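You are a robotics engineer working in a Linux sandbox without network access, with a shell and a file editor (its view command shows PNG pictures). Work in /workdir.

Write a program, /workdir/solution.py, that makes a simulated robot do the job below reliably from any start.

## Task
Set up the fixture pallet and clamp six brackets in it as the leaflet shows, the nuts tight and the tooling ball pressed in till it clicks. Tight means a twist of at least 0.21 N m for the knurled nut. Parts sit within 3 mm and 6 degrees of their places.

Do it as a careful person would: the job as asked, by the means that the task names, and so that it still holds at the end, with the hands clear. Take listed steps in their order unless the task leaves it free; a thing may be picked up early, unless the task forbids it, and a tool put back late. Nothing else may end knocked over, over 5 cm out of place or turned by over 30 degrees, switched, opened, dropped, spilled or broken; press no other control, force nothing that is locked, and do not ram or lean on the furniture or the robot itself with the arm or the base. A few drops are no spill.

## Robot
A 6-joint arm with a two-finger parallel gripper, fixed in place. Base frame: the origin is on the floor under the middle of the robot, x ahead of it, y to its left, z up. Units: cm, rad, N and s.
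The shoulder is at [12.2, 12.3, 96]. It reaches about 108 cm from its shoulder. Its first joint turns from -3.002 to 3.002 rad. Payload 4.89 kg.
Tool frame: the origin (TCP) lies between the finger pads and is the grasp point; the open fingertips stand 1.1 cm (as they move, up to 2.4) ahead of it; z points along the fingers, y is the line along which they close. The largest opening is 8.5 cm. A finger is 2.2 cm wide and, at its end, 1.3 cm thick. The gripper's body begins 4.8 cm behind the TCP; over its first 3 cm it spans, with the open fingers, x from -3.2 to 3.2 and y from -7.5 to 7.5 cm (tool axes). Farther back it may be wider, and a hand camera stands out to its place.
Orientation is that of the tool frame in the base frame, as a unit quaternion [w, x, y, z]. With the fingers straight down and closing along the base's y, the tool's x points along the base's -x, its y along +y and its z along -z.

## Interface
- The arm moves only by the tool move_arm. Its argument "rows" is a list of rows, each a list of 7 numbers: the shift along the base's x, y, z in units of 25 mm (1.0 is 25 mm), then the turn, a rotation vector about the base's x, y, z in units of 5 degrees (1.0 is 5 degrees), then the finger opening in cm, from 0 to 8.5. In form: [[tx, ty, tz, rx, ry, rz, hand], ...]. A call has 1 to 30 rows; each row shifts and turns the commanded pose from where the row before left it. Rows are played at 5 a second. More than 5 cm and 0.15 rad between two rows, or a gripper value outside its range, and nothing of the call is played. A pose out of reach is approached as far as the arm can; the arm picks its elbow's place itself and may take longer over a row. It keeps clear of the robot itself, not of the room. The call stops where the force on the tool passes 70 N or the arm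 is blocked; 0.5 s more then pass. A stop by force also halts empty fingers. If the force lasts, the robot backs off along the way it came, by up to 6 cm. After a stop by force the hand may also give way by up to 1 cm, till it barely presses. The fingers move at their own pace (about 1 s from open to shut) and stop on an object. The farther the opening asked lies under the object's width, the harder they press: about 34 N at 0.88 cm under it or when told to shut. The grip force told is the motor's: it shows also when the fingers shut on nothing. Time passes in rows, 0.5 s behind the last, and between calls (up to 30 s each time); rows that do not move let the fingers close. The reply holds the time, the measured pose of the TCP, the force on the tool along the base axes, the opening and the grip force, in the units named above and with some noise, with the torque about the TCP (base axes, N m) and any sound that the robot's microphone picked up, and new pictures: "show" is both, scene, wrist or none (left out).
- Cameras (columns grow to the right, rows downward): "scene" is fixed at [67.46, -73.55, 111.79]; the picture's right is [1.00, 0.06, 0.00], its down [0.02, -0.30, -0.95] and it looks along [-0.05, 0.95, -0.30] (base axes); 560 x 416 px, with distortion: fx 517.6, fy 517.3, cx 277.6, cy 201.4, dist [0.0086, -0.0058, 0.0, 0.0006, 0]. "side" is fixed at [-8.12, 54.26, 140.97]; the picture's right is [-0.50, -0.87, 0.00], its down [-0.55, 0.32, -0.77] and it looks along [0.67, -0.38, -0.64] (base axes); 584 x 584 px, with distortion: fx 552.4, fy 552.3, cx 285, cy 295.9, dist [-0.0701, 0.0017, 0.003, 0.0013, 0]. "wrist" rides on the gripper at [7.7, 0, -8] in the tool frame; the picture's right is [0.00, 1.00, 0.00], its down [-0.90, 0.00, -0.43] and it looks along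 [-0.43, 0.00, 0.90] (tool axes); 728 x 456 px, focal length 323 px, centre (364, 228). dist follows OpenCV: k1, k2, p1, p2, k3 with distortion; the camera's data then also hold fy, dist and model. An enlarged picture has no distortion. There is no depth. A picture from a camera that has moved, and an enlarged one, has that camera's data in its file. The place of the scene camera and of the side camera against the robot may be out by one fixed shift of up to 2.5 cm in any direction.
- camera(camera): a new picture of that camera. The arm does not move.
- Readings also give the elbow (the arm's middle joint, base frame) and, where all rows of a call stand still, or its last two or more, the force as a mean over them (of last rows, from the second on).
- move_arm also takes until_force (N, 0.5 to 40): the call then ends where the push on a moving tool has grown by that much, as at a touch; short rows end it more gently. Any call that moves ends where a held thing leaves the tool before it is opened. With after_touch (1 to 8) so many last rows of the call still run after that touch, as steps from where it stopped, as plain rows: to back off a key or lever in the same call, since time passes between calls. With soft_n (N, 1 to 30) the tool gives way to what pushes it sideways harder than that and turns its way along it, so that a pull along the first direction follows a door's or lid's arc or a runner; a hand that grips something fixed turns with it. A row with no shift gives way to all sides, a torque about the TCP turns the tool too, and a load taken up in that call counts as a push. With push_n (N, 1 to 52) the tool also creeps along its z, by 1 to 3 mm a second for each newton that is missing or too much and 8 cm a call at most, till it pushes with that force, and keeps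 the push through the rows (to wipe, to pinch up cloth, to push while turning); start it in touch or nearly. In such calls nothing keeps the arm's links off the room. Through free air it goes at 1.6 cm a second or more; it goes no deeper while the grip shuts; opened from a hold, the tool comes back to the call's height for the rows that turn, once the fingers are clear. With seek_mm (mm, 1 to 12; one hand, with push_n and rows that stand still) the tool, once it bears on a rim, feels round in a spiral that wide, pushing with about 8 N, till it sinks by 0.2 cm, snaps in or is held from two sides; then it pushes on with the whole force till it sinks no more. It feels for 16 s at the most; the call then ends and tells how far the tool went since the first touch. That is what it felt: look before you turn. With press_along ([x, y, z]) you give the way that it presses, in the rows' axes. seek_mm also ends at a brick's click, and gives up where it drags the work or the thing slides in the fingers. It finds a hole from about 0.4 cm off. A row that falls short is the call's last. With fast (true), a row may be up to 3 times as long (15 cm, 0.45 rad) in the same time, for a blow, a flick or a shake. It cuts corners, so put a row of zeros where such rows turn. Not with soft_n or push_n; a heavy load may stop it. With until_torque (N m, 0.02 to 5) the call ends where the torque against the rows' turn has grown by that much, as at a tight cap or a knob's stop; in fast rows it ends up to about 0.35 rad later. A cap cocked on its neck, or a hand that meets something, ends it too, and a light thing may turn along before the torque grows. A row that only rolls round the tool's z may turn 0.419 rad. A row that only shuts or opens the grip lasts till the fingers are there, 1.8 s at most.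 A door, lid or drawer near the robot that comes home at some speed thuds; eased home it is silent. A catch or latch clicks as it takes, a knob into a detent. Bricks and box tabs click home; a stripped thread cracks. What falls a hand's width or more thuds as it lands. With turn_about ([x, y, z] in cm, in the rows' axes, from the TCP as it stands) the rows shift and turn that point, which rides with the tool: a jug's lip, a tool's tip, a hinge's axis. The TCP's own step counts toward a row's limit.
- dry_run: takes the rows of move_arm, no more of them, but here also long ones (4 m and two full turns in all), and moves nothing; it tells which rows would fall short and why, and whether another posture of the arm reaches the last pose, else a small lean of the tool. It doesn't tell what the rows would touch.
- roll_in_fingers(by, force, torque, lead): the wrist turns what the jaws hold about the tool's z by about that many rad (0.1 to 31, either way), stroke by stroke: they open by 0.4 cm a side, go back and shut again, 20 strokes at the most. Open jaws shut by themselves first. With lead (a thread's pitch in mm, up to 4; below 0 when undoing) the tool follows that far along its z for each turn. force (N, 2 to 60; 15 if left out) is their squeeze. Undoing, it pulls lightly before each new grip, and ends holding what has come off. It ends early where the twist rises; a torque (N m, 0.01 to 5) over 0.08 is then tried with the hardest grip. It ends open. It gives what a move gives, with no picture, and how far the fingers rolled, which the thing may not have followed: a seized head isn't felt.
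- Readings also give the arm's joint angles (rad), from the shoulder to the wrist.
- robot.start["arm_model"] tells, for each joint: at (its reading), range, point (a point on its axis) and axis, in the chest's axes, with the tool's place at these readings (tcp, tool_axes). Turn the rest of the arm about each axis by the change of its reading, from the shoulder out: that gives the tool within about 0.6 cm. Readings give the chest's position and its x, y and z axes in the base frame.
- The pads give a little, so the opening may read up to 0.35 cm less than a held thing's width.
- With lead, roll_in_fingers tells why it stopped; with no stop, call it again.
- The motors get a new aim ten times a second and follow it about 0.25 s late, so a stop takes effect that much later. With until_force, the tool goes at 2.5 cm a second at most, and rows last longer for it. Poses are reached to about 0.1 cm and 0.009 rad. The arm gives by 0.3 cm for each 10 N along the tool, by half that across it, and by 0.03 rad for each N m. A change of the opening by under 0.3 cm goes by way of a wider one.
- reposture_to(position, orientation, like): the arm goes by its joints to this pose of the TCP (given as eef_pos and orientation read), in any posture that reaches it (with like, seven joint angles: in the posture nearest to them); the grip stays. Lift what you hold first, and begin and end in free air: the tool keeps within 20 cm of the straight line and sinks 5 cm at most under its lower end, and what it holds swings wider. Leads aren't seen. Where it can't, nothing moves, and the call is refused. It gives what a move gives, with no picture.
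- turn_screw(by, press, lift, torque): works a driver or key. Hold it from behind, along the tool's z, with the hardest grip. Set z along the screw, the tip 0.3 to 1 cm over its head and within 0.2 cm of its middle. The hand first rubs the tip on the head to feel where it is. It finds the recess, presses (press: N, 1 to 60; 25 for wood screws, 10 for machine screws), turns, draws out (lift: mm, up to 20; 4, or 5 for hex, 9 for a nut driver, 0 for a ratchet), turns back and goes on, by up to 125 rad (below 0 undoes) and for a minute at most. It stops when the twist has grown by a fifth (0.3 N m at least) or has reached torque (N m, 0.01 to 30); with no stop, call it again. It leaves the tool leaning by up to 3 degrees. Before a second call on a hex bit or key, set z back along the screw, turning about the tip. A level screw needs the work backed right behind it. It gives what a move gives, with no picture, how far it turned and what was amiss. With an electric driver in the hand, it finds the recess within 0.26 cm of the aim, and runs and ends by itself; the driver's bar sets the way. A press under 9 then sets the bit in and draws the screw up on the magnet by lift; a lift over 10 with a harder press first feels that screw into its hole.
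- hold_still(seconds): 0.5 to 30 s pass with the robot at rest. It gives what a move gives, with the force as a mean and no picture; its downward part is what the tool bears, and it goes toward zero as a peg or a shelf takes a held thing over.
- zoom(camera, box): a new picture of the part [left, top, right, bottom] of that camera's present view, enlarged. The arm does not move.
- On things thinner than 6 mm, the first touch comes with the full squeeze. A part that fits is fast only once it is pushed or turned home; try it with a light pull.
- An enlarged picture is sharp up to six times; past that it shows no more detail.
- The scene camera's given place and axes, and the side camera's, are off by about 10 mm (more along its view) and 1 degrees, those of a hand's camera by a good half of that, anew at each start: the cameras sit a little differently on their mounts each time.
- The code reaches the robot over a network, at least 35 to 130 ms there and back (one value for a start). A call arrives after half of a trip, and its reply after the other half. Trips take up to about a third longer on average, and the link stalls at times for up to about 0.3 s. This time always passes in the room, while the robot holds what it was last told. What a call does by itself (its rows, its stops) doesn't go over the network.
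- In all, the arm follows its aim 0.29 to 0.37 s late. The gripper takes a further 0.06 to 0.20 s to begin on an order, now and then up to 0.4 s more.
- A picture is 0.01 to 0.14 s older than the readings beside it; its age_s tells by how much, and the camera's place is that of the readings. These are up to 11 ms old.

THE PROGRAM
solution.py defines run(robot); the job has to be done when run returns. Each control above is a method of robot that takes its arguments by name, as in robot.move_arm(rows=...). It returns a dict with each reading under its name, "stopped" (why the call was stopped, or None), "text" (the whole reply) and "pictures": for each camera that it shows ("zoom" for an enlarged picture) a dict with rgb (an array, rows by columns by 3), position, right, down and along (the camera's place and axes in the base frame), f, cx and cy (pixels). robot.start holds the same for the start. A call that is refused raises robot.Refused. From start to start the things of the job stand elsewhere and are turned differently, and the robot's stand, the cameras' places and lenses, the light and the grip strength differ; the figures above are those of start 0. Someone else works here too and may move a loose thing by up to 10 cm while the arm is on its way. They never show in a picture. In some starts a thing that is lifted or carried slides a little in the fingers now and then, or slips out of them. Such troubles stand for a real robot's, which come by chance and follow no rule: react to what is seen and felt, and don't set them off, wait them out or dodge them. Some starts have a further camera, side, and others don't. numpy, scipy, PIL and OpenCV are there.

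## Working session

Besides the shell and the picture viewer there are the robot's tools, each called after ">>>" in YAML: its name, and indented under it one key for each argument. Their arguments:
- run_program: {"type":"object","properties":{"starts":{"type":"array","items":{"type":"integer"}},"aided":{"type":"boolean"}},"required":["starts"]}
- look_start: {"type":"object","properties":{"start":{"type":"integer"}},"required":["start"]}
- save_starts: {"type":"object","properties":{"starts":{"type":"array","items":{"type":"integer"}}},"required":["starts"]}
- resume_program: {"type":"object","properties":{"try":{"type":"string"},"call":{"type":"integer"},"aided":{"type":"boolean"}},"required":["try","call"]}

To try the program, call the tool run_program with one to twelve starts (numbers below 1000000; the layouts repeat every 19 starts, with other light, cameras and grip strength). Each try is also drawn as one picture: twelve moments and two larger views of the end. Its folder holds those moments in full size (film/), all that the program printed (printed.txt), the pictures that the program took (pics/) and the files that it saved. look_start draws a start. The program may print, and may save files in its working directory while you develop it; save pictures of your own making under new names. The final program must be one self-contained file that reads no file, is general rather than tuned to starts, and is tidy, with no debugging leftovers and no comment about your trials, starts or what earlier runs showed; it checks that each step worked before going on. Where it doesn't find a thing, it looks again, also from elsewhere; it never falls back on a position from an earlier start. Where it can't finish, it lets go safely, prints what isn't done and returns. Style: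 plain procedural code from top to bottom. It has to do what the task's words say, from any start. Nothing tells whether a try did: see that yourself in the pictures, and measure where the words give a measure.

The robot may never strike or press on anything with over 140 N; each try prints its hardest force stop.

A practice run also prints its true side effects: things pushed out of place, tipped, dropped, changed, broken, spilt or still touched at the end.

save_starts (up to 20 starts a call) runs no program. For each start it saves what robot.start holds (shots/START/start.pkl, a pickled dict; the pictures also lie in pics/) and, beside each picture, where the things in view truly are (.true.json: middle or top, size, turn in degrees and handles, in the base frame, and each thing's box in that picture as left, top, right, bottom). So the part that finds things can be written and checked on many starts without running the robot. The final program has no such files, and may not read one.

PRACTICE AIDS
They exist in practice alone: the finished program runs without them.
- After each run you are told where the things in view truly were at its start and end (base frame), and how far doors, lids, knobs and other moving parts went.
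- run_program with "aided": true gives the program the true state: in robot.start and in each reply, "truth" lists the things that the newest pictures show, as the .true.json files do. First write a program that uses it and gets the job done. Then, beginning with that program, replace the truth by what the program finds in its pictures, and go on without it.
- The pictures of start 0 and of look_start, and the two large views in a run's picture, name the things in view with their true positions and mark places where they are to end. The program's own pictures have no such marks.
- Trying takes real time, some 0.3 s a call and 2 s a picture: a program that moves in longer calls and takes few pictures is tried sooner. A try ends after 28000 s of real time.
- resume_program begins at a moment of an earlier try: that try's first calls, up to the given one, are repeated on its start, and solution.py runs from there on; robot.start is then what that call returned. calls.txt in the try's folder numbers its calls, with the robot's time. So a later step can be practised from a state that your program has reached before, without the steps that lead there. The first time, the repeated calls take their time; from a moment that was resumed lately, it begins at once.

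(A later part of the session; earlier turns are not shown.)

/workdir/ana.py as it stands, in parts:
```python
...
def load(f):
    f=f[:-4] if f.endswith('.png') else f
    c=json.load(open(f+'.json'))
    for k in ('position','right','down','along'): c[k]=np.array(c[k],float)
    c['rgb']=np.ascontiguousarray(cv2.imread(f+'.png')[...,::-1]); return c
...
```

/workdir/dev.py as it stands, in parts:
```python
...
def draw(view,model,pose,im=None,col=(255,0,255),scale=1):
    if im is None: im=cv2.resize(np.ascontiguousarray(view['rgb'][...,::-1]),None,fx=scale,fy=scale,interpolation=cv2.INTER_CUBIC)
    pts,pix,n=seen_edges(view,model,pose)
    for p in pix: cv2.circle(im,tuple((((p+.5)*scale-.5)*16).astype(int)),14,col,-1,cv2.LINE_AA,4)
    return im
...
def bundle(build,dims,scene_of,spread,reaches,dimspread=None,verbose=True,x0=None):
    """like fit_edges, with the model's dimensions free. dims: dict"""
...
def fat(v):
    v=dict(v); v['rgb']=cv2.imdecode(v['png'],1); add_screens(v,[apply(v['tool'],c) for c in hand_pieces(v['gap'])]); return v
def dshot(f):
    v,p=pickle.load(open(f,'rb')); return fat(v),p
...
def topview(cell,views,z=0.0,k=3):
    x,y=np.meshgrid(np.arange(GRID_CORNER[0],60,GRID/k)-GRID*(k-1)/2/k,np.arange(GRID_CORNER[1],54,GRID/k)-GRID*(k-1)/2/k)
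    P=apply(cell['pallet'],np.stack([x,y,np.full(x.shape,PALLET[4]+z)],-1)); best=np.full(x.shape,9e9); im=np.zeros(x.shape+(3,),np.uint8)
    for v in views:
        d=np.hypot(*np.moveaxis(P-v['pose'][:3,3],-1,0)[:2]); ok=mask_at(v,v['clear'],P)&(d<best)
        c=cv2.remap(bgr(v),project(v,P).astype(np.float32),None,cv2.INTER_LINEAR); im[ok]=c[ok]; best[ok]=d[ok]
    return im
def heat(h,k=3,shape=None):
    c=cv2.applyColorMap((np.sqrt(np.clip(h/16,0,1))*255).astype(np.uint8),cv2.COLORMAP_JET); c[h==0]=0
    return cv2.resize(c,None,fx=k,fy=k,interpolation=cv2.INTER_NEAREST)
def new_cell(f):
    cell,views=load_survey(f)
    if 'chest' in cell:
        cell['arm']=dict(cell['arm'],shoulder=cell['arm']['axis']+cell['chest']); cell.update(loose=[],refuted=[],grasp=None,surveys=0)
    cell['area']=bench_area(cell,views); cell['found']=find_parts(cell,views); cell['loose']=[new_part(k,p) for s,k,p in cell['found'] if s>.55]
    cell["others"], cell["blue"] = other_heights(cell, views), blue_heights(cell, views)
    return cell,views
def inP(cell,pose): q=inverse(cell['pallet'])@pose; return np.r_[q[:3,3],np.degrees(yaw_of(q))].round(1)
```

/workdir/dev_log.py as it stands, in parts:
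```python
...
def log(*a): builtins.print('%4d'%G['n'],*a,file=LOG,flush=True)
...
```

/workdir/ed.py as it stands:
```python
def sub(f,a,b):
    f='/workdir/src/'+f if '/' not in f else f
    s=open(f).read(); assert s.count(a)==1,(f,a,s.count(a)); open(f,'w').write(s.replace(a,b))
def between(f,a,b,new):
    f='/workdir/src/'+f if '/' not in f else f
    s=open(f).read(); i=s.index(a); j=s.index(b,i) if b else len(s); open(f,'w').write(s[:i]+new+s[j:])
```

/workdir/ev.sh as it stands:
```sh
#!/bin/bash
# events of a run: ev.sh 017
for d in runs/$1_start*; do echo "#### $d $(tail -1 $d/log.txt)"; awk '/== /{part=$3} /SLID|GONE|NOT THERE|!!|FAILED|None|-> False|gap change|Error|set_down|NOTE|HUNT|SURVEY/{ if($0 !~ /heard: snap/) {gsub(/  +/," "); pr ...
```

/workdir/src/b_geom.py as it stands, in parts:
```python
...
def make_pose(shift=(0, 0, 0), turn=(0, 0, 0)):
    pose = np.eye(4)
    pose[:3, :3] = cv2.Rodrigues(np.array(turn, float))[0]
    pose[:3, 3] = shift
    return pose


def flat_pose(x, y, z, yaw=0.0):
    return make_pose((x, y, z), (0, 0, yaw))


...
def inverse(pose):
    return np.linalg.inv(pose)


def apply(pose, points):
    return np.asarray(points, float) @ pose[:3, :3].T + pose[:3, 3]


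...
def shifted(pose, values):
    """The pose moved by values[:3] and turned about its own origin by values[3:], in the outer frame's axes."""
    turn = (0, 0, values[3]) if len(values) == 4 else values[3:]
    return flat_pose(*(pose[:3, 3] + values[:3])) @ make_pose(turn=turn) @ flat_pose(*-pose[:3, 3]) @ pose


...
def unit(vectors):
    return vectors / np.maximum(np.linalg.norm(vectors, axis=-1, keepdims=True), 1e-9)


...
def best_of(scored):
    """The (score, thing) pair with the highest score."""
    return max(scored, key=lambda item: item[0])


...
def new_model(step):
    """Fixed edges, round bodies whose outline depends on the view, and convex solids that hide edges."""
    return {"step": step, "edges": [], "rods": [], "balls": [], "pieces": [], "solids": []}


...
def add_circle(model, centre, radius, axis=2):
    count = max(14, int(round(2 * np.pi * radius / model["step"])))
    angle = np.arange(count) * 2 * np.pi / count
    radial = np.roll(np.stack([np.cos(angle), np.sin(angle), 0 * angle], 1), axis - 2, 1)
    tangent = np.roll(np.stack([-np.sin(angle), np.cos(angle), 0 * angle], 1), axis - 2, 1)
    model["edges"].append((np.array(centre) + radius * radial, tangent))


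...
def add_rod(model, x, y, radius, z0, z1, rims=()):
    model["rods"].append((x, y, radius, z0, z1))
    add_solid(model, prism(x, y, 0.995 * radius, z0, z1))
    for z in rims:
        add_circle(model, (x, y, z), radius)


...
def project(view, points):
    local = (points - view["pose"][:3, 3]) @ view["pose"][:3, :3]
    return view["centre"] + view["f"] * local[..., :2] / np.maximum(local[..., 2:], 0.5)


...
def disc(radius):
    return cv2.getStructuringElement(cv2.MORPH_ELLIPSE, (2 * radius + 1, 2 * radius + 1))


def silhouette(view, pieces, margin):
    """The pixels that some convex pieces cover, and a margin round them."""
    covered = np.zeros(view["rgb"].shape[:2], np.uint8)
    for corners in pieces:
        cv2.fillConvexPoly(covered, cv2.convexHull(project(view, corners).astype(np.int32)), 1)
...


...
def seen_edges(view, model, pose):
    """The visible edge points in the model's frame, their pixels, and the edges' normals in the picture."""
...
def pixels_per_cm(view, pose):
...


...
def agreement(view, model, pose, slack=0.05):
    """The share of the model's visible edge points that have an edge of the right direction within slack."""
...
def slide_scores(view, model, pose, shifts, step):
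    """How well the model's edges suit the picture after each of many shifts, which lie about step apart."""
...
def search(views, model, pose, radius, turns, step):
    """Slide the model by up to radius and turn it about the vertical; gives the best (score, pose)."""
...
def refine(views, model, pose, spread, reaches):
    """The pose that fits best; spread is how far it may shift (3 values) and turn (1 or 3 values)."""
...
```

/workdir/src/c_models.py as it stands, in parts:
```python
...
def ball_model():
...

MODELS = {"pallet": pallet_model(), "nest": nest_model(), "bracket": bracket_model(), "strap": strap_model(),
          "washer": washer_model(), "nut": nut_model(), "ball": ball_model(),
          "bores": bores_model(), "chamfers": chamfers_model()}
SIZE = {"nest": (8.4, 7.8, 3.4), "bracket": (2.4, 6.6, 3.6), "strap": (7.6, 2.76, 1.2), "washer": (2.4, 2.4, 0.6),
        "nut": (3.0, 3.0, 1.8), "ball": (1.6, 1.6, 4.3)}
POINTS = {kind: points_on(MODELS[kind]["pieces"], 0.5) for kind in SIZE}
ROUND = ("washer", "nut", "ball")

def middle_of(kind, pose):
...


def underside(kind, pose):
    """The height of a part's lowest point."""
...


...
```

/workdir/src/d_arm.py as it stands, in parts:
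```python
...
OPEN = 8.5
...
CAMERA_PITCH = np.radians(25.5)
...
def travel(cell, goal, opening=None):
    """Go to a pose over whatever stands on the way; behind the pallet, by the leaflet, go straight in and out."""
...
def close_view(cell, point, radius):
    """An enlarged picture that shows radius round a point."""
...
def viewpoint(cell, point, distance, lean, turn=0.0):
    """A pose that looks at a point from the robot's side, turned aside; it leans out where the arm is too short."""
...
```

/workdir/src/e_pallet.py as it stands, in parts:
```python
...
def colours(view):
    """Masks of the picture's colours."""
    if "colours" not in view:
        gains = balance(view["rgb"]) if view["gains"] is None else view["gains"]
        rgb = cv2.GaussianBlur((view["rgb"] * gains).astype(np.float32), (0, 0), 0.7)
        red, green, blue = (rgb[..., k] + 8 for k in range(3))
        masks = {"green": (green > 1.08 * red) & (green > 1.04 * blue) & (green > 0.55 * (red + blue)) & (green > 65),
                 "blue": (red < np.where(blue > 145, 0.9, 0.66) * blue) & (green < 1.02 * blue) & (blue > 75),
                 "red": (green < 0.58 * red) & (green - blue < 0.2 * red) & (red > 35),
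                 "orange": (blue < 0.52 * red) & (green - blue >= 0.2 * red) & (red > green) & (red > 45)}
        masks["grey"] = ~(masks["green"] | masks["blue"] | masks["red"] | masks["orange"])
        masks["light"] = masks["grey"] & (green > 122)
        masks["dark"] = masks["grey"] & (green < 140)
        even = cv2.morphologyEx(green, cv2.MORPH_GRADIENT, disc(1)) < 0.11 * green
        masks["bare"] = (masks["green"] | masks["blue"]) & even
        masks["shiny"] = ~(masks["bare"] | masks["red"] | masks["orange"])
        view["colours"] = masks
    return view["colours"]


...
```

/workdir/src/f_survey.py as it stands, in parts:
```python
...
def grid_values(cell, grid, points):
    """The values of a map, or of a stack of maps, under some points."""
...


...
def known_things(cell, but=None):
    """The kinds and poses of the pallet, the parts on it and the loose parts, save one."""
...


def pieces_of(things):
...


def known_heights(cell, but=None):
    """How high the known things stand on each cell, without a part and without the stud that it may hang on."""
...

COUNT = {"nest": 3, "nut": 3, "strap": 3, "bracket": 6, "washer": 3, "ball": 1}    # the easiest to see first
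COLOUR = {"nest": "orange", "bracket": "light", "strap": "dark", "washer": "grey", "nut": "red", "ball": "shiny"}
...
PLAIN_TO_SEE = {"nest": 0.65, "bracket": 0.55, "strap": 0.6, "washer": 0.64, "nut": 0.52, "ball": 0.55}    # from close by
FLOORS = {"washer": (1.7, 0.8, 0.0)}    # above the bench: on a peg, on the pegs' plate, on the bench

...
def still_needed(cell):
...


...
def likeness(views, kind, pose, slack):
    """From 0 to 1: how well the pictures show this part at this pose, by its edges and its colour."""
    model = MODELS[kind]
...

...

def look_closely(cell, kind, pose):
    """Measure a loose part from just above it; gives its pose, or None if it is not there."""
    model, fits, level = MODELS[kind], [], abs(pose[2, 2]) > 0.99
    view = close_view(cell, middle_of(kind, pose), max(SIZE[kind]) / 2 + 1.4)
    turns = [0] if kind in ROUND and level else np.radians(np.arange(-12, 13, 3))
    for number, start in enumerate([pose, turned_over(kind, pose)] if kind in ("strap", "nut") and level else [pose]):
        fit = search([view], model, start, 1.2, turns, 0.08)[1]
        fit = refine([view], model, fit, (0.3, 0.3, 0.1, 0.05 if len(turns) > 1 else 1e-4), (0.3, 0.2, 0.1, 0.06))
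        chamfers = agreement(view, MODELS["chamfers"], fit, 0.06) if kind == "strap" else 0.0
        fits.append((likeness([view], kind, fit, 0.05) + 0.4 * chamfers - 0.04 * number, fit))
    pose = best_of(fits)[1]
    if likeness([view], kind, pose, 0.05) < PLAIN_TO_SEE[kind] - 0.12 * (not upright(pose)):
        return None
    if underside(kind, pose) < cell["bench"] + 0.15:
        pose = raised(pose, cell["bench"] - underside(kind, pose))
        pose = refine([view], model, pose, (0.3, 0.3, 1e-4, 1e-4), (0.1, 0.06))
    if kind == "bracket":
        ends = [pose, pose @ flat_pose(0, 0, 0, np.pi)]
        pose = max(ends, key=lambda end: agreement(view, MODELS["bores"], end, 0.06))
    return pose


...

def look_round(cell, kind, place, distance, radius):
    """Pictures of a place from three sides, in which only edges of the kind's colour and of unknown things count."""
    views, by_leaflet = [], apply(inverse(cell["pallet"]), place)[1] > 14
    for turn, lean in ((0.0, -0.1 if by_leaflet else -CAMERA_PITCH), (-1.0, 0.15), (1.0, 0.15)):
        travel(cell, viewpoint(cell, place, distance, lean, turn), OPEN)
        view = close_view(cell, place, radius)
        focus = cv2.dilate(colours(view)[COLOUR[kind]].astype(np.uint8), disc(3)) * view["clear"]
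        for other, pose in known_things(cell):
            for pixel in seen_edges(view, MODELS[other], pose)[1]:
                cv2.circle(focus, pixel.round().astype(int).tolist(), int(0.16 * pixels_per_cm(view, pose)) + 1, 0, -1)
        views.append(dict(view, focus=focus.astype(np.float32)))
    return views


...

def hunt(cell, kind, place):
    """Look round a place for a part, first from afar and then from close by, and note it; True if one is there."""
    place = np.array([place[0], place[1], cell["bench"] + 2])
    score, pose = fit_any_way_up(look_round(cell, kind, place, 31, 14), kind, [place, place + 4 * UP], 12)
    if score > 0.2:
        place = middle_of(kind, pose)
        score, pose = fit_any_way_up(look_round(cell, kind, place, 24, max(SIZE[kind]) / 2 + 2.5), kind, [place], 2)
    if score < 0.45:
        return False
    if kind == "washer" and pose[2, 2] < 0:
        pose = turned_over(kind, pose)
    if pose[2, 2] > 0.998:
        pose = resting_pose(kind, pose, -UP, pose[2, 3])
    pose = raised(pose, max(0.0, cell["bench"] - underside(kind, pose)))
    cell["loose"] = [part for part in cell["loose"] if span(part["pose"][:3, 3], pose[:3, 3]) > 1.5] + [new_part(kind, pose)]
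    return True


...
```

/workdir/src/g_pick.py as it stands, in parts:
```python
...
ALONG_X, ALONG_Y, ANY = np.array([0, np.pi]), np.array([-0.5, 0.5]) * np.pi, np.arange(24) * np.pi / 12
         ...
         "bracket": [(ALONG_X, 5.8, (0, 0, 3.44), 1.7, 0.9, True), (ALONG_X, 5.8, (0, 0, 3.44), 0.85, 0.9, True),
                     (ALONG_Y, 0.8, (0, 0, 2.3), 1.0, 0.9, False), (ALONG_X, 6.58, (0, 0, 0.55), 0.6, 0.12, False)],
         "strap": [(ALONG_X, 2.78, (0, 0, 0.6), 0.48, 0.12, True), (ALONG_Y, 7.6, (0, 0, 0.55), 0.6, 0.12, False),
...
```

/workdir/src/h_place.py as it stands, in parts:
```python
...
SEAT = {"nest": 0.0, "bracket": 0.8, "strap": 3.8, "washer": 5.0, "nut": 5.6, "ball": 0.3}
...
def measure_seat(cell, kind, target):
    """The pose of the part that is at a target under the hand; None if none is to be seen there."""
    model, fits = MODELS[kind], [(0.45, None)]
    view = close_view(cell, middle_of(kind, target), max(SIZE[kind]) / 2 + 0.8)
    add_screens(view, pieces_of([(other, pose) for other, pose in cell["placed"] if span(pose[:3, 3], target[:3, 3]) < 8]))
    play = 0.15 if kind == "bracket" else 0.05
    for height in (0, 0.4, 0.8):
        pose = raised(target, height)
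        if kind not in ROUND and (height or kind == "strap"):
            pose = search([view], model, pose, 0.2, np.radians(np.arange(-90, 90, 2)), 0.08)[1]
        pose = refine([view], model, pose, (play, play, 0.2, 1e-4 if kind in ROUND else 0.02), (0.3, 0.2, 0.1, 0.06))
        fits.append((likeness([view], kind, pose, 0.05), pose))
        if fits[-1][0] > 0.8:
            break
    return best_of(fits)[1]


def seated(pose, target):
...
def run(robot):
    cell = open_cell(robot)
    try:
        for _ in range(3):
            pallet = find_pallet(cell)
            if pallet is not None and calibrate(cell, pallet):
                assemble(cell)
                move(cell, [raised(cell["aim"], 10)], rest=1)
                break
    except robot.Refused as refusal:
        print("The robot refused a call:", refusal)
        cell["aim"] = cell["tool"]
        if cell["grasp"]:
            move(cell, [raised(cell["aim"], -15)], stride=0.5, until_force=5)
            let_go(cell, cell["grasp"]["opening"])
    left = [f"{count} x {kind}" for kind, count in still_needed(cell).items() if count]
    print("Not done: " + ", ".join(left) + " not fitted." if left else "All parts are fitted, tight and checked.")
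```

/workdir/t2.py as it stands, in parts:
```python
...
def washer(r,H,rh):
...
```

View /workdir/m.png

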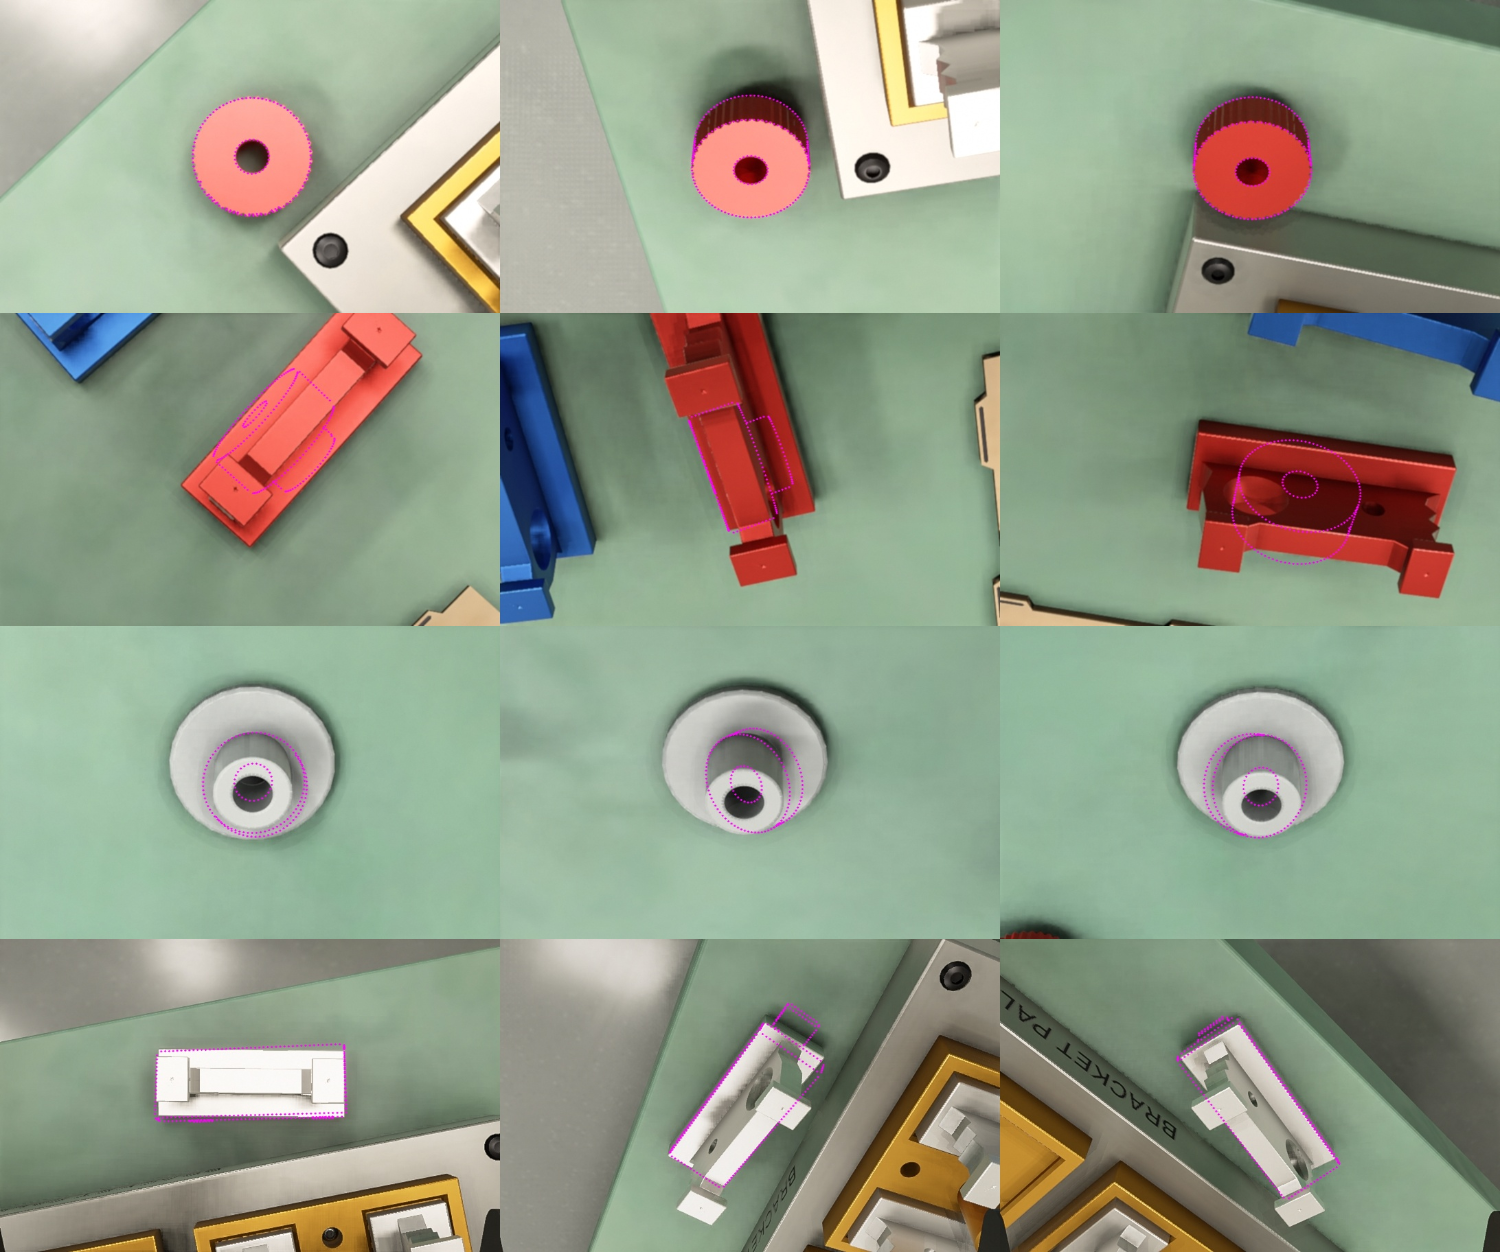

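```bash
cd /workdir && python3 - <<'E'
import re,glob,numpy as np,collections
S=collections.defaultdict(list)
for f in glob.glob('runs/018_*/log.txt'):
    for l in open(f):
        m=re.search(r'look (\w+) \[(.*?)\] ([\d.]+) moved',l)
        if m: S['look '+m[1]].append(float(m[3]))
        m=re.search(r'seat (\w+) .* ([\d.]+) ',l)
        if m: S['seat '+m[1]].append(float(m[2]))
for k in sorted(S): print(k,len(S[k]),np.sort(S[k])[:9],np.median(S[k]))
E
python3 - <<'E'
import cv2,numpy as np,glob
a=[cv2.imread(f) for f in ['runs/018_start22/h0311_bracket.jpg','runs/018_start22/h0322_bracket.jpg','runs/018_start27/h0314_bracket.jpg']]
a=[cv2.resize(x,(1500,int(1500*x.shape[0]/x.shape[1]))) for x in a]
cv2.imwrite('m.png',np.vstack(a))
E
./ev.sh 018 130 | sed -n '/start22/,/start25/p' | tail -n +26 | head -30
```

```text
look ball 32 [0.73 0.73 0.74 0.75 0.78 0.78 0.8  0.8  0.8 ] 0.835
look bracket 122 [0.5  0.64 0.66 0.68 0.68 0.69 0.7  0.7  0.7 ] 0.85
look nest 42 [0.9  0.9  0.91 0.92 0.92 0.93 0.93 0.93 0.93] 0.95
look nut 40 [0.68 0.68 0.68 0.68 0.7  0.7  0.7  0.7  0.7 ] 0.73
look strap 51 [0.58 0.69 0.72 0.73 0.74 0.75 0.75 0.76 0.76] 0.87
look washer 71 [0.52 0.55 0.56 0.59 0.6  0.6  0.6  0.62 0.64] 0.94
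seat ball 11 [0.77 0.79 0.8  0.8  0.8  0.81 0.81 0.84 0.84] 0.81
seat bracket 141 [0.8  0.84 0.84 0.85 0.86 0.86 0.86 0.86 0.87] 0.93
seat nest 72 [0.9  0.9  0.91 0.91 0.91 0.91 0.92 0.92 0.92] 0.94
seat strap 66 [0.8  0.81 0.81 0.84 0.84 0.85 0.85 0.86 0.86] 0.9
seat washer 62 [0.86 0.89 0.89 0.9  0.9  0.9  0.9  0.9  0.9 ] 0.92
 381 held 0.85 [ 0.01 0.13 0.34 -0.09 -0.03 -0.08] SLID  <bracket>
 390 look bracket NOT THERE [-14.6 31.8 1.7 y-92 t164] 0.20  <bracket>
 400 HUNT bracket r 12 0.50 [-20.3 31.6 1.1 y-106 t155] 79s <bracket>
 409 HUNT bracket r 2 0.44 [-20.5 31.9 -0.8 y-93 t164] 15s <bracket>
 409 pick -> False gap 8.5 <bracket>
 426 SURVEY 37s <bracket>
 443 look bracket NOT THERE [-25.3 51.9 -2.1 y73] 0.15  <bracket>
 447 look bracket NOT THERE [-23.4 25.9 -2.2 y80] 0.30  <bracket>
 451 look bracket NOT THERE [-27.2 51.7 -2.2 y61] 0.05  <bracket>
 455 look bracket NOT THERE [-63.4 48.7 -2.2 y-180] 0.22  <bracket>
 455 lacking ['bracket'] NOTE <bracket>
 466 HUNT bracket r 12 0.41 [-22.3 47.5 7.5 y-46 t141] 62s <bracket>
 476 HUNT bracket r 2 0.52 [-21.5 45.2 9.5 y-122 t141] 11s <bracket>
 493 SURVEY 18s <bracket>
 521 SURVEY 19s <bracket>
 545 SURVEY 20s <bracket>
 572 SURVEY 17s <bracket>
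#### runs/018_start25  500 END real 1248 {}
```

View /workdir/m.png

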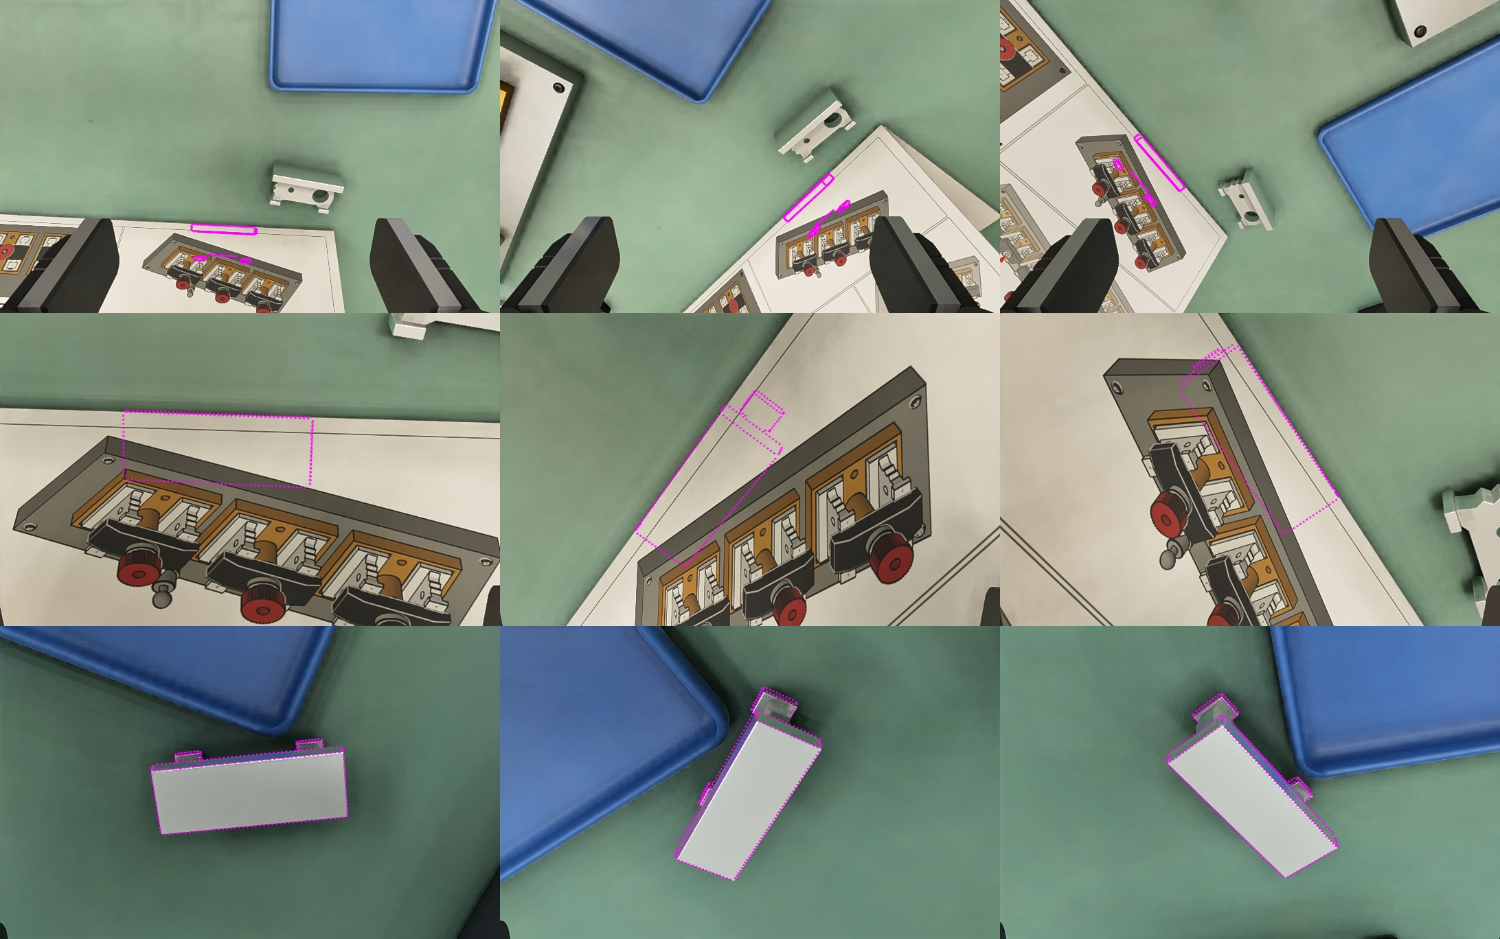

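```bash
cd /workdir && python3 - <<'E'
from ed import *
sub('e_pallet.py','''"red": (green < 0.58 * red) & (green - blue < 0.2 * red) & (red > 35),''','''"red": (green < np.where(red > 200, 0.8, 0.62) * red) & (green - blue < 0.3 * (red - green)) & (red > 35),''')
between('f_survey.py','def look_round(','def hunt(','''def focus_on(cell, view, kind):
    """The view with only those edges left that have the kind's colour and belong to nothing known or bulky."""
    things, masks = known_things(cell), colours(view)
    scale = view["f"] / (view["pose"][2, 3] - cell["bench"])
    strange = ~(masks["green"] | masks["blue"] | silhouette(view, pieces_of(things), 3))
    depth = cv2.distanceTransform(cv2.medianBlur(strange.astype(np.uint8), 5), cv2.DIST_L2, 5)
    limit = (0.5 * sorted(SIZE[kind])[1] + 1.8) * scale
    slight = cv2.distanceTransform((depth < limit).astype(np.uint8), cv2.DIST_L2, 5) > limit + 4
    focus = cv2.dilate(masks[COLOUR[kind]].astype(np.uint8), disc(3)) * (view["clear"] & slight)
    for other, pose in things:
        for pixel in seen_edges(view, MODELS[other], pose)[1]:
            cv2.circle(focus, pixel.round().astype(int).tolist(), int(0.14 * pixels_per_cm(view, pose)) + 1, 0, -1)
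    return dict(view, focus=focus.astype(np.float32))


def look_round(cell, place, distance, radius):
    """Pictures of a place from three sides."""
    views, by_leaflet = [], apply(inverse(cell["pallet"]), place)[1] > 14
    for turn, lean in ((0.0, -0.1 if by_leaflet else -CAMERA_PITCH), (-1.0, 0.15), (1.0, 0.15)):
        travel(cell, viewpoint(cell, place, distance, lean, turn), OPEN)
        views.append(close_view(cell, place, radius))
    return views


def attitudes(kind):
    """Ways in which a part may lie, about 15 degrees apart, with its middle at the origin."""
    for tilt in np.radians(np.arange(0, 181, 15)):
        count = 1 if kind in ROUND else max(1, 2 * round(6 * np.sin(tilt)))
        for spin in np.arange(count) * np.pi / count:
            yield make_pose(turn=(0, tilt, 0)) @ flat_pose(0, 0, 0, spin) @ flat_pose(*-MODELS[kind]["middle"])


def fit_any_way_up(cell, views, kind, place, radius):
    """The part of a kind, lying any way up within radius of a place, that suits the pictures best: (likeness, pose)."""
    model, step, guesses, fits = MODELS[kind], 0.06 * max(SIZE[kind]), [], [(0.0, flat_pose(*place))]
    sharp = [focus_on(cell, view, kind) for view in views]
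    heights = cv2.dilate(np.maximum(known_heights(cell), 2.0), disc(3))

    def may_rest(pose):
        support = grid_values(cell, heights, apply(pose, POINTS[kind])).max()
        return -0.5 < underside(kind, pose) - cell["bench"] < support + 0.5

    for lying in attitudes(kind):
        turns = np.arange(1 if kind in ROUND and abs(lying[2, 2]) > 0.99 else 24) * np.pi / 12
        on_bench = flat_pose(*place[:2], cell["bench"] - underside(kind, lying)) @ lying
        starts = [search(sharp[:1], model, flat_pose(*place) @ lying, radius, turns, step)[1]]
        if np.abs(lying[2, :3]).max() > 0.96:
            starts.append(search(sharp, model, on_bench, radius, turns, step)[1])
        for pose in starts:
            shifts = np.arange(-5, 5, step / 2)[:, None] * unit(middle_of(kind, pose) - views[0]["pose"][:3, 3])
            shifts = shifts[underside(kind, pose) + shifts[:, 2] > cell["bench"] - 0.5]
            if len(shifts):
                scores = sum(slide_scores(view, model, pose, shifts, step) * len(seen_edges(view, model, pose)[0]) ** 0.5
                             for view in sharp)
                guesses.append((scores.max(), flat_pose(*shifts[scores.argmax()]) @ pose))
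    for _, pose in sorted(guesses, key=lambda item: -item[0])[:20]:
        pose = refine(views, model, pose, (0.6, 0.6, 0.6, 0.2, 0.2, 0.2), step * np.array([2, 1.5, 1, 0.7, 0.5, 0.3]))
        if may_rest(pose):
            fits.append((likeness(sharp, kind, pose, 0.07), pose))
    return best_of(fits)


''')
between('f_survey.py','    place = np.array([place[0], place[1], cell["bench"] + 2])','    if kind == "washer" and pose[2, 2] < 0','''    place = np.array([place[0], place[1], cell["bench"] + 3])
    score, pose = fit_any_way_up(cell, look_round(cell, place, 31, 14), kind, place, 12)
    if score > 0.25:
        place = middle_of(kind, pose)
        score, pose = fit_any_way_up(cell, look_round(cell, place, 24, max(SIZE[kind]) / 2 + 2.5), kind, place, 2)
    if score < 0.55:
        return False
''')
E
cat > th.py <<'E'
# offline hunts: th.py out.png files...
import sys,time
from dev import *
from multiprocessing import Pool
cv2.setNumThreads(1)
def one(f):
    s=pickle.load(open(f,'rb')); cell=s['cell']; views=[fat(v) for v in s['views']]
    for v in views: v.pop('focus',None)
    place=np.array(s['place'] if 'place' in s else s['places'][0],float)
    if s['radius']>5: place[2]=cell['bench']+3
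    t=time.time(); sc,p=fit_any_way_up(cell,views,s['kind'],place,s['radius'])
    tl=lambda p:np.degrees(np.arccos(np.clip(p[2,2],-1,1)))
    print(f[9:-4],'r',s['radius'],'old %.2f t%.0f'%(s['result'][0],tl(s['result'][1])),'new %.2f t%.0f'%(sc,tl(p)),inP(cell,p),'%.0fs'%(time.time()-t),flush=True)
    v=views[1]; im=draw(v,MODELS[s['kind']],p); c=project(v,middle_of(s['kind'],p)).clip((130,130),(598,326)).astype(int)
    if s['radius']>5: im=im[c[1]-130:c[1]+130,c[0]-130:c[0]+130]
    else: im=cv2.resize(im[:,136:592],(260,260),interpolation=cv2.INTER_AREA)
    im=im.copy(); cv2.putText(im,'%s %.2f'%(f[14:-4],sc),(2,14),0,.45,(0,0,0),1); return im
ims=Pool(2).map(one,sys.argv[2:],1)
while len(ims)%6: ims.append(ims[0]*0)
cv2.imwrite(sys.argv[1],np.vstack([np.hstack(ims[i:i+6]) for i in range(0,len(ims),6)]))
E
R=runs/018_start; timeout 570 python3 th.py m.png ${R}22/h0{226,235,311,322,345,400,466,476}_*.pkl ${R}33/h0{524,535,545,554}*.pkl ${R}20/h0{455,464}*.pkl ${R}27/h0{216,225,305,314}*.pkl
```

```text
start22/h0235_bracket r 2 old 0.58 t166 new 0.78 t0 [-8.  -8.1 -2.2 78.5] 25s
start22/h0226_bracket r 12 old 0.50 t163 new 0.76 t0 [  -8.    -8.1   -2.3 -101.4] 78s
start22/h0311_bracket r 12 old 0.70 t58 new 0.53 t99 [ -23.9   24.7   -1.  -101.5] 74s
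start22/h0322_bracket r 2 old 0.51 t164 new 0.03 t88 [-13.   30.8   2.4 -98.6] 22s
start22/h0345_bracket r 2 old 0.59 t166 new 0.78 t0 [  -8.    -8.1   -2.3 -101.5] 24s
start22/h0400_bracket r 12 old 0.50 t155 new 0.57 t99 [-23.9  24.7  -1.   78.1] 75s
start22/h0476_bracket r 2 old 0.52 t141 new 0.00 t0 [-22.9  46.8   6.3  45.3] 24s
start22/h0466_bracket r 12 old 0.41 t141 new 0.08 t164 [-26.5  42.2   2.3 173.2] 78s
start33/h0535_nut r 2 old 0.41 t77 new 0.42 t77 [-60.9   0.4  -0.8  -0.2] 10s
start33/h0524_nut r 12 old 0.35 t99 new 0.37 t78 [-60.8  -0.4  -1.   -0.6] 49s
start33/h0554_nut r 2 old 0.39 t1 new 0.81 t1 [  15.4   -7.4   -2.2 -135.1] 9s
start33/h0545_nut r 12 old 0.34 t2 new 0.86 t2 [15.5 -7.4 -2.2 30. ] 47s
start20/h0464_washer r 2 old 0.59 t143 new 0.59 t143 [  27.5   22.2   -1.  -104.8] 7s
start20/h0455_washer r 12 old 0.46 t169 new 0.44 t149 [ 27.6  22.3  -1.2 -90.2] 85s
start27/h0216_bracket r 12 old 0.72 t0 new 0.72 t0 [-32.4  23.4  -2.2  17.9] 82s
start27/h0225_bracket r 2 old 0.73 t0 new 0.73 t0 [-32.5  23.4  -2.3  17.8] 21s
start27/h0314_bracket r 2 old 0.72 t180 new 0.72 t180 [-37.   18.6   1.4 -62.4] 24s
start27/h0305_bracket r 12 old 0.75 t172 new 0.75 t172 [-37.   18.7   1.3 117.8] 55s
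```

View /workdir/m.png

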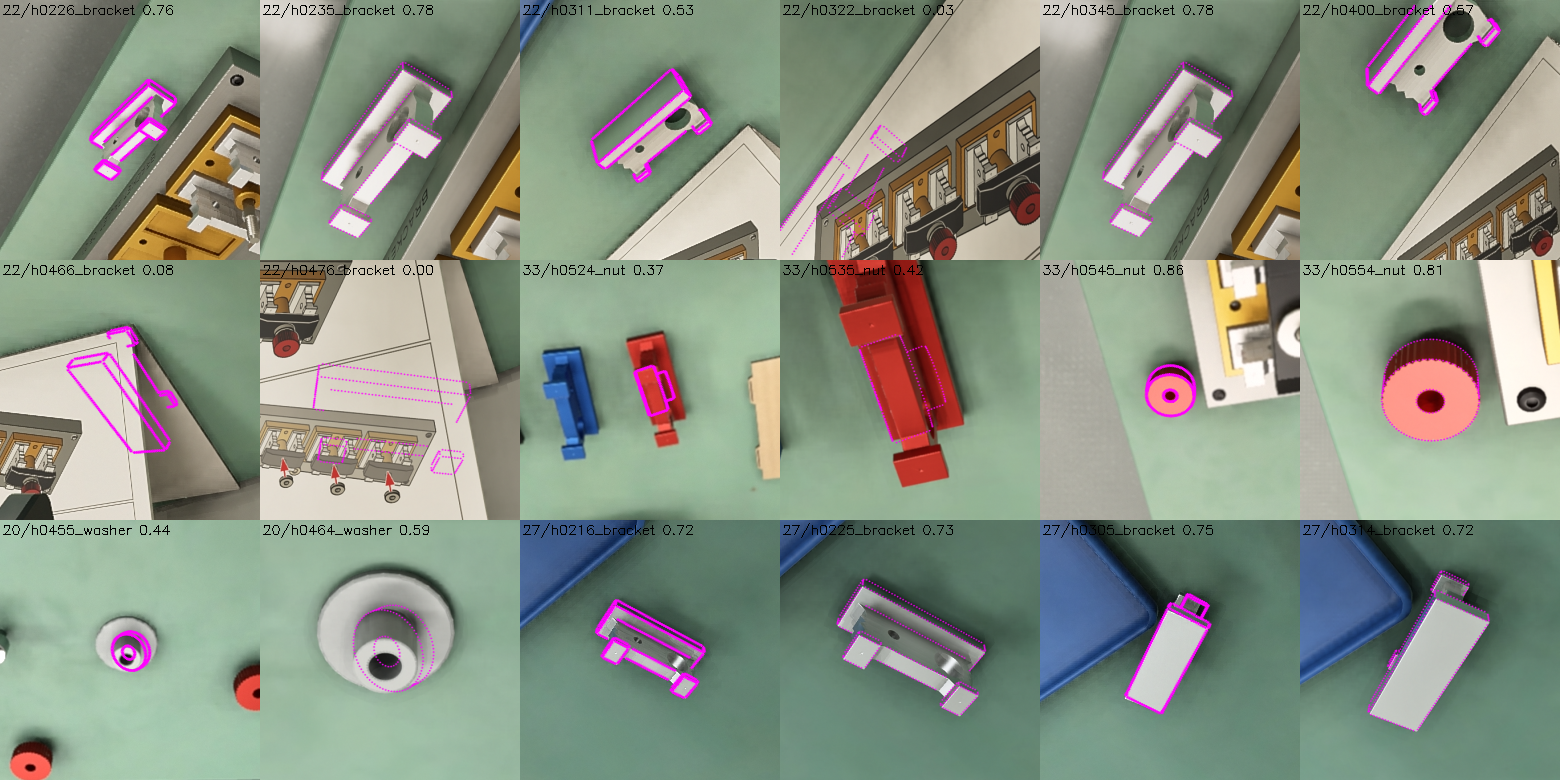

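```bash
cd /workdir && cat > t18.py <<'E'
from dev import *
s=pickle.load(open('runs/018_start20/h0464_washer.pkl','rb')); cell=s['cell']; views=[fat(v) for v in s['views']]
for v in views: v.pop('focus')
def build(r0,h0,r1,h1,r2):
    m=new_model(.1); add_rod(m,0,0,r0,0,h0,[0,h0]); add_rod(m,0,0,r1,h0,h1,[h0,h1]); add_circle(m,(0,0,h1),r2); return dict(m,middle=np.array([0,0,1.]))
p=cell['pallet']@flat_pose(27.5,22.4,-2.2)
d=dict(r0=2.,h0=.4,r1=.9,h1=2.4,r2=.45)
p=search(views,build(**d),p,1,[0],.08)[1]
m,x=bundle(build,d,lambda v:[(w,shifted(p,np.r_[v,0,0])) for w in views],[.5,.5],(.5,.4,.3,.2,.1,.06,.05))
p=shifted(p,np.r_[x,0,0]); print([agreement(v,m,p) for v in views])
cv2.imwrite('m.png',np.hstack([draw(v,m,p)[60:400,190:540] for v in views]))
E
python3 t18.py
```

```text
{'r0': '1.989+-0.003', 'h0': '0.262+-0.010', 'r1': '0.896+-0.004', 'h1': '1.948+-0.011', 'r2': '0.450+-0.006'} median miss px 0.57
[0.9081844091415405, 0.8747914433479309, 0.8651520013809204]
```

View /workdir/m.png

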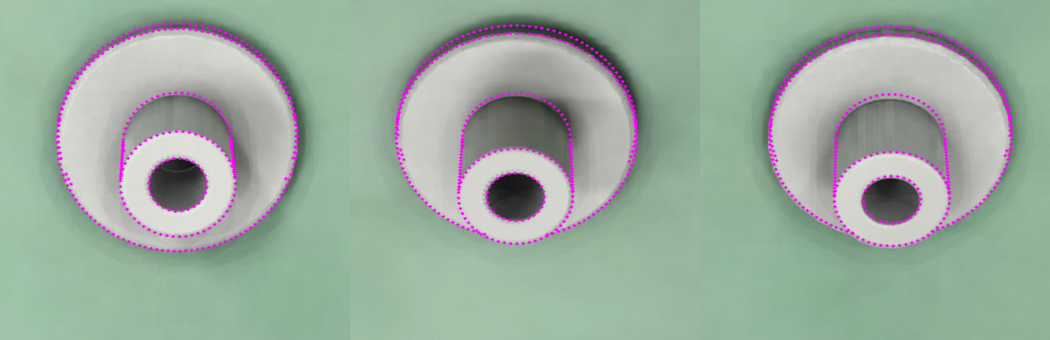

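```bash
cd /workdir && python3 - <<'E'
from ed import *
sub('c_models.py','''MODELS = {"pallet"''','''def holder_model():
    """The ball's empty holder stays where it is; it is looked for only because it resembles a washer."""
    model = new_model(0.12)
    add_rod(model, 0, 0, 1.99, 0, 0.28, [0, 0.28])
    add_rod(model, 0, 0, 0.9, 0.28, 1.97, [0.28, 1.97])
    add_circle(model, (0, 0, 1.97), 0.45)
    return dict(model, middle=np.array([0, 0, 0.6]))


MODELS = {"pallet"''')
sub('c_models.py','''"ball": ball_model(),
          "bores"''','''"ball": ball_model(), "holder": holder_model(),
          "bores"''')
sub('c_models.py','''"ball": (1.6, 1.6, 4.3)}''','''"ball": (1.6, 1.6, 4.3), "holder": (4.0, 4.0, 2.0)}''')
sub('c_models.py','''ROUND = ("washer", "nut", "ball")''','''ROUND = ("washer", "nut", "ball", "holder")''')
between('f_survey.py','COUNT = {','FLOORS =','''COUNT = {"nest": 3, "nut": 3, "strap": 3, "bracket": 6, "holder": 1, "washer": 3, "ball": 1}    # the easiest to see first
COLOUR = {"nest": "orange", "bracket": "light", "strap": "dark", "washer": "grey", "nut": "red", "ball": "shiny",
          "holder": "grey"}
SURE, LIKELY, POSSIBLE = 0.7, 0.55, 0.33    # likenesses in the pictures of the whole bench
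PLAIN_TO_SEE = {"nest": 0.65, "bracket": 0.55, "strap": 0.6, "washer": 0.66, "nut": 0.52, "ball": 0.55,
                "holder": 0.6}    # likenesses from close by
''')
sub('f_survey.py','''    if kind == "bracket":
        ends = [pose, pose @ flat_pose(0, 0, 0, np.pi)]
        pose = max(ends, key=lambda end: agreement(view, MODELS["bores"], end, 0.06))
    return pose
''','''    return with_ends_told(view, pose) if kind == "bracket" else pose
''')
sub('f_survey.py','''def look_closely(''','''def with_ends_told(view, pose):
    """A bracket's pose, turned end for end if the picture shows its side and the bores there the other way round."""
    other, sight = pose @ flat_pose(0, 0, 0, np.pi), unit(view["pose"][:3, 3] - pose[:3, 3])
    gain = agreement(view, MODELS["bores"], other, 0.06) - agreement(view, MODELS["bores"], pose, 0.06)
    return other if gain > 0.1 and abs(sight @ pose[:3, 0]) > 0.25 else pose


def look_closely(''')
sub('g_pick.py','(ALONG_Y, 0.8, (0, 0, 2.3), 1.0, 0.9, False)','(ALONG_Y, 0.8, (0, 0, 3.3), 2.0, 0.9, False)')
sub('h_place.py','''for kind, count in still_needed(cell).items() if count]''','''for kind, count in still_needed(cell).items() if count and kind in SEAT]''')
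sub('h_place.py','''        if fits[-1][0] > 0.8:
            break
    return best_of(fits)[1]
''','''        if fits[-1][0] > 0.8:
            break
    pose = best_of(fits)[1]
    return with_ends_told(view, pose) if kind == "bracket" and pose is not None else pose
''')
E
./lg.sh 018 30 388 420 150; ./lg.sh 018 28 545 564 150;  ./lg.sh 018 34 575 610 150
cat > t19.py <<'E'
from dev import *
R=[]
for f in sorted(glob.glob('runs/018_*/d*_bracket_look.pkl')+glob.glob('runs/018_*/d*_bracket_seat.pkl')):
    v,p=dshot(f); 
    if likeness([v],'bracket',p,.05)<.55: continue
    s=abs(unit(v['pose'][:3,3]-p[:3,3])@p[:3,0]); a,b=[agreement(v,MODELS['bores'],p@flat_pose(0,0,0,t),.06) for t in (0,np.pi)]
    R.append((s,a-b,'seat' in f,f))
for lo,hi in ((0,.1),(.1,.2),(.2,.25),(.25,.3),(.3,.4),(.4,1)):
    for seat in (0,1):
        x=sorted(r[1] for r in R if lo<=r[0]<hi and r[2]==seat); print(lo,hi,'seat' if seat else 'look',len(x),np.array(x[:6]))
E
python3 t19.py
```

```text
 390 seat strap [-0.03 -0.08 -0.09 0. 0. -0.12] 0.81 
 390 == strap [29.1 -1.6 -2.2 y80] to [-0.0 0.0 3.8 y-0] sim 626 real 983
 393 look strap [29.1 -1.6 -2.2 y80] 0.90 moved [ 0.02 -0.04 -0. 0.28] 
 393 grasp cost 1.33 fit 1 w 2.8 open 3.5 lean 0 posture [28.26 -0.83]
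 396 NOTE descent stop [ 0.01 -0.19 0.57 0.58 0.06 0.11] [0.4, -0.3, 1.0] [0.05, 0.01, 0.01] gap 3.49
 398 NOTE descent stop [ 0.09 0.06 0.53 0.14 -0.08 0.11] [0.4, -0.7, 1.6] [0.04, 0.0, 0.02] gap 3.49
 400 NOTE close_on failed
 400 pick -> False gap 3.49
 400 == strap [29.1 -1.6 -2.2 y80] to [-0.0 0.0 3.8 y-0] sim 642 real 999
 404 look strap [29.1 -1.6 -2.2 y80] 1.00 moved [-0.02 0.01 0. 0. ] 
 404 grasp cost 1.39 fit 1 w 2.8 open 3.5 lean 0 posture [28.28 2.31]
 407 NOTE descent stop [ 0.12 0.01 0.53 0.66 0.21 -0. ] [0.1, 0.1, 0.0] [-0.02, 0.04, -0.06] gap 3.49
 409 NOTE descent stop [ 0.06 0. 0.54 0.44 0.14 -0. ] [0.2, -0.3, 0.4] [0.03, 0.05, 0.03] gap 3.49
 411 NOTE close_on failed
 411 pick -> False gap 3.49
 411 == strap [16.3 -8.7 -2.2 y-174] to [-0.0 0.0 3.8 y-0] sim 659 real 1018
 415 look strap [16.3 -8.7 -2.2 y-174] 0.96 moved [ 0. 0.01 -0. -0.03] 
 415 grasp cost 2.34 fit 0 w 7.6 open 8.5 lean 0 posture [42.71 -1.1 ]
 547 held 0.76 [-0.03 0.02 0.05 -0.01 0.07 -0.12] 
 552 lower 8 True from [-0.05 0.04] to [ 0.04 0.03 0.33 -0.17 -0.11 0.22] [-0.2, -0.9, -1.1]
 553 !! move_arm stopped in row 13: the force on the tool changed by as much as was ask ['heard: snap'] [65.85, 28.65, 80.39] 1.57 [0.8, -0.4, -0.6]
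 556 seat ball [-0.02 -0. 0.21 0. 0. -0. ] 0.84 NOTE
 563 seat ball [-0.03 0.05 0.07 0. 0. 0. ] 0.84 
 564 END real 1443 {}
 576 look nut [33.4 31.6 -2.2 y45] 0.73 moved [-0.12 -0.03 -0. 0. ] 
 576 grasp cost 7.28 fit 0 w 3.0 open 4.5 lean -50 posture [1.56 2.82]
 582 set_down at [21.6 18.0 -2.2 y-74] 4s
 586 held 0.48 [-0.06 -0.01 0.2 -0.17 0.44 -0.26] NOTE poor
 590 == nut [21.6 18.0 -2.2 y-74] to [9.6 0.0 5.6 y90] sim 912 real 1476
 594 look nut [21.5 17.9 -2.2 y-74] 0.68 moved [-0.12 0.01 -0. 0. ] 
 604 held 0.67 [-0.07 -0.02 0.1 0.03 0.33 0.09] 
 606 lower 8 True from [ 0.01 -0. ] to [0.01 0.03 0.54 0.09 0.15 0.02] [0.3, 2.9, -0.9]
 608 == ball [36.3 12.8 -2.2 y45] to [4.8 6.0 0.3 y90] sim 942 real 1520
0 0.1 look 16 [0.    0.006 0.017 0.037 0.04  0.045]
0 0.1 seat 28 [-0.183 -0.106 -0.066 -0.051 -0.036 -0.007]
0.1 0.2 look 4 [0.156 0.192 0.192 0.193]
0.1 0.2 seat 34 [0.178 0.184 0.206 0.207 0.233 0.25 ]
0.2 0.25 look 1 [0.354]
0.2 0.25 seat 8 [0.283 0.317 0.322 0.347 0.349 0.385]
0.25 0.3 look 2 [0.465 0.497]
0.25 0.3 seat 0 []
0.3 0.4 look 40 [0.45  0.472 0.494 0.498 0.501 0.52 ]
0.3 0.4 seat 37 [0.437 0.469 0.469 0.472 0.483 0.495]
0.4 1 look 58 [0.39  0.428 0.46  0.479 0.479 0.492]
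0.4 1 seat 34 [0.415 0.432 0.451 0.453 0.456 0.461]
```

```bash
cd /workdir && python3 - <<'E'
from dev import *
cell,views=new_cell('runs/018_start30/survey1.pkl')
print([(p['kind'],inP(cell,p['pose'])) for p in cell['loose'] if p['kind'] in('holder','washer')])
a=topview(cell,views,0,6); h=heat(cell['others'],6); 
x0,x1,y0,y1=[int(v) for v in ((12+68)/.4*6,(44+68)/.4*6,(-12+22)/.4*6,(18+22)/.4*6)]
b=cv2.imread(glob.glob('runs/018_start30/d0393*.jpg')[0])[:450]
cv2.imwrite('m.png',np.hstack([a[y0:y1,x0:x1],h[y0:y1,x0:x1],b[:y1-y0]]))
E
```

```text
[('holder', array([27.5, 22.2, -2.2, 45. ])), ('washer', array([27.5,  7.7, -0.5, 45. ])), ('washer', array([32.5,  7.7, -0.5, 45. ])), ('washer', array([22.6,  7.7, -0.7, 45. ]))]
```

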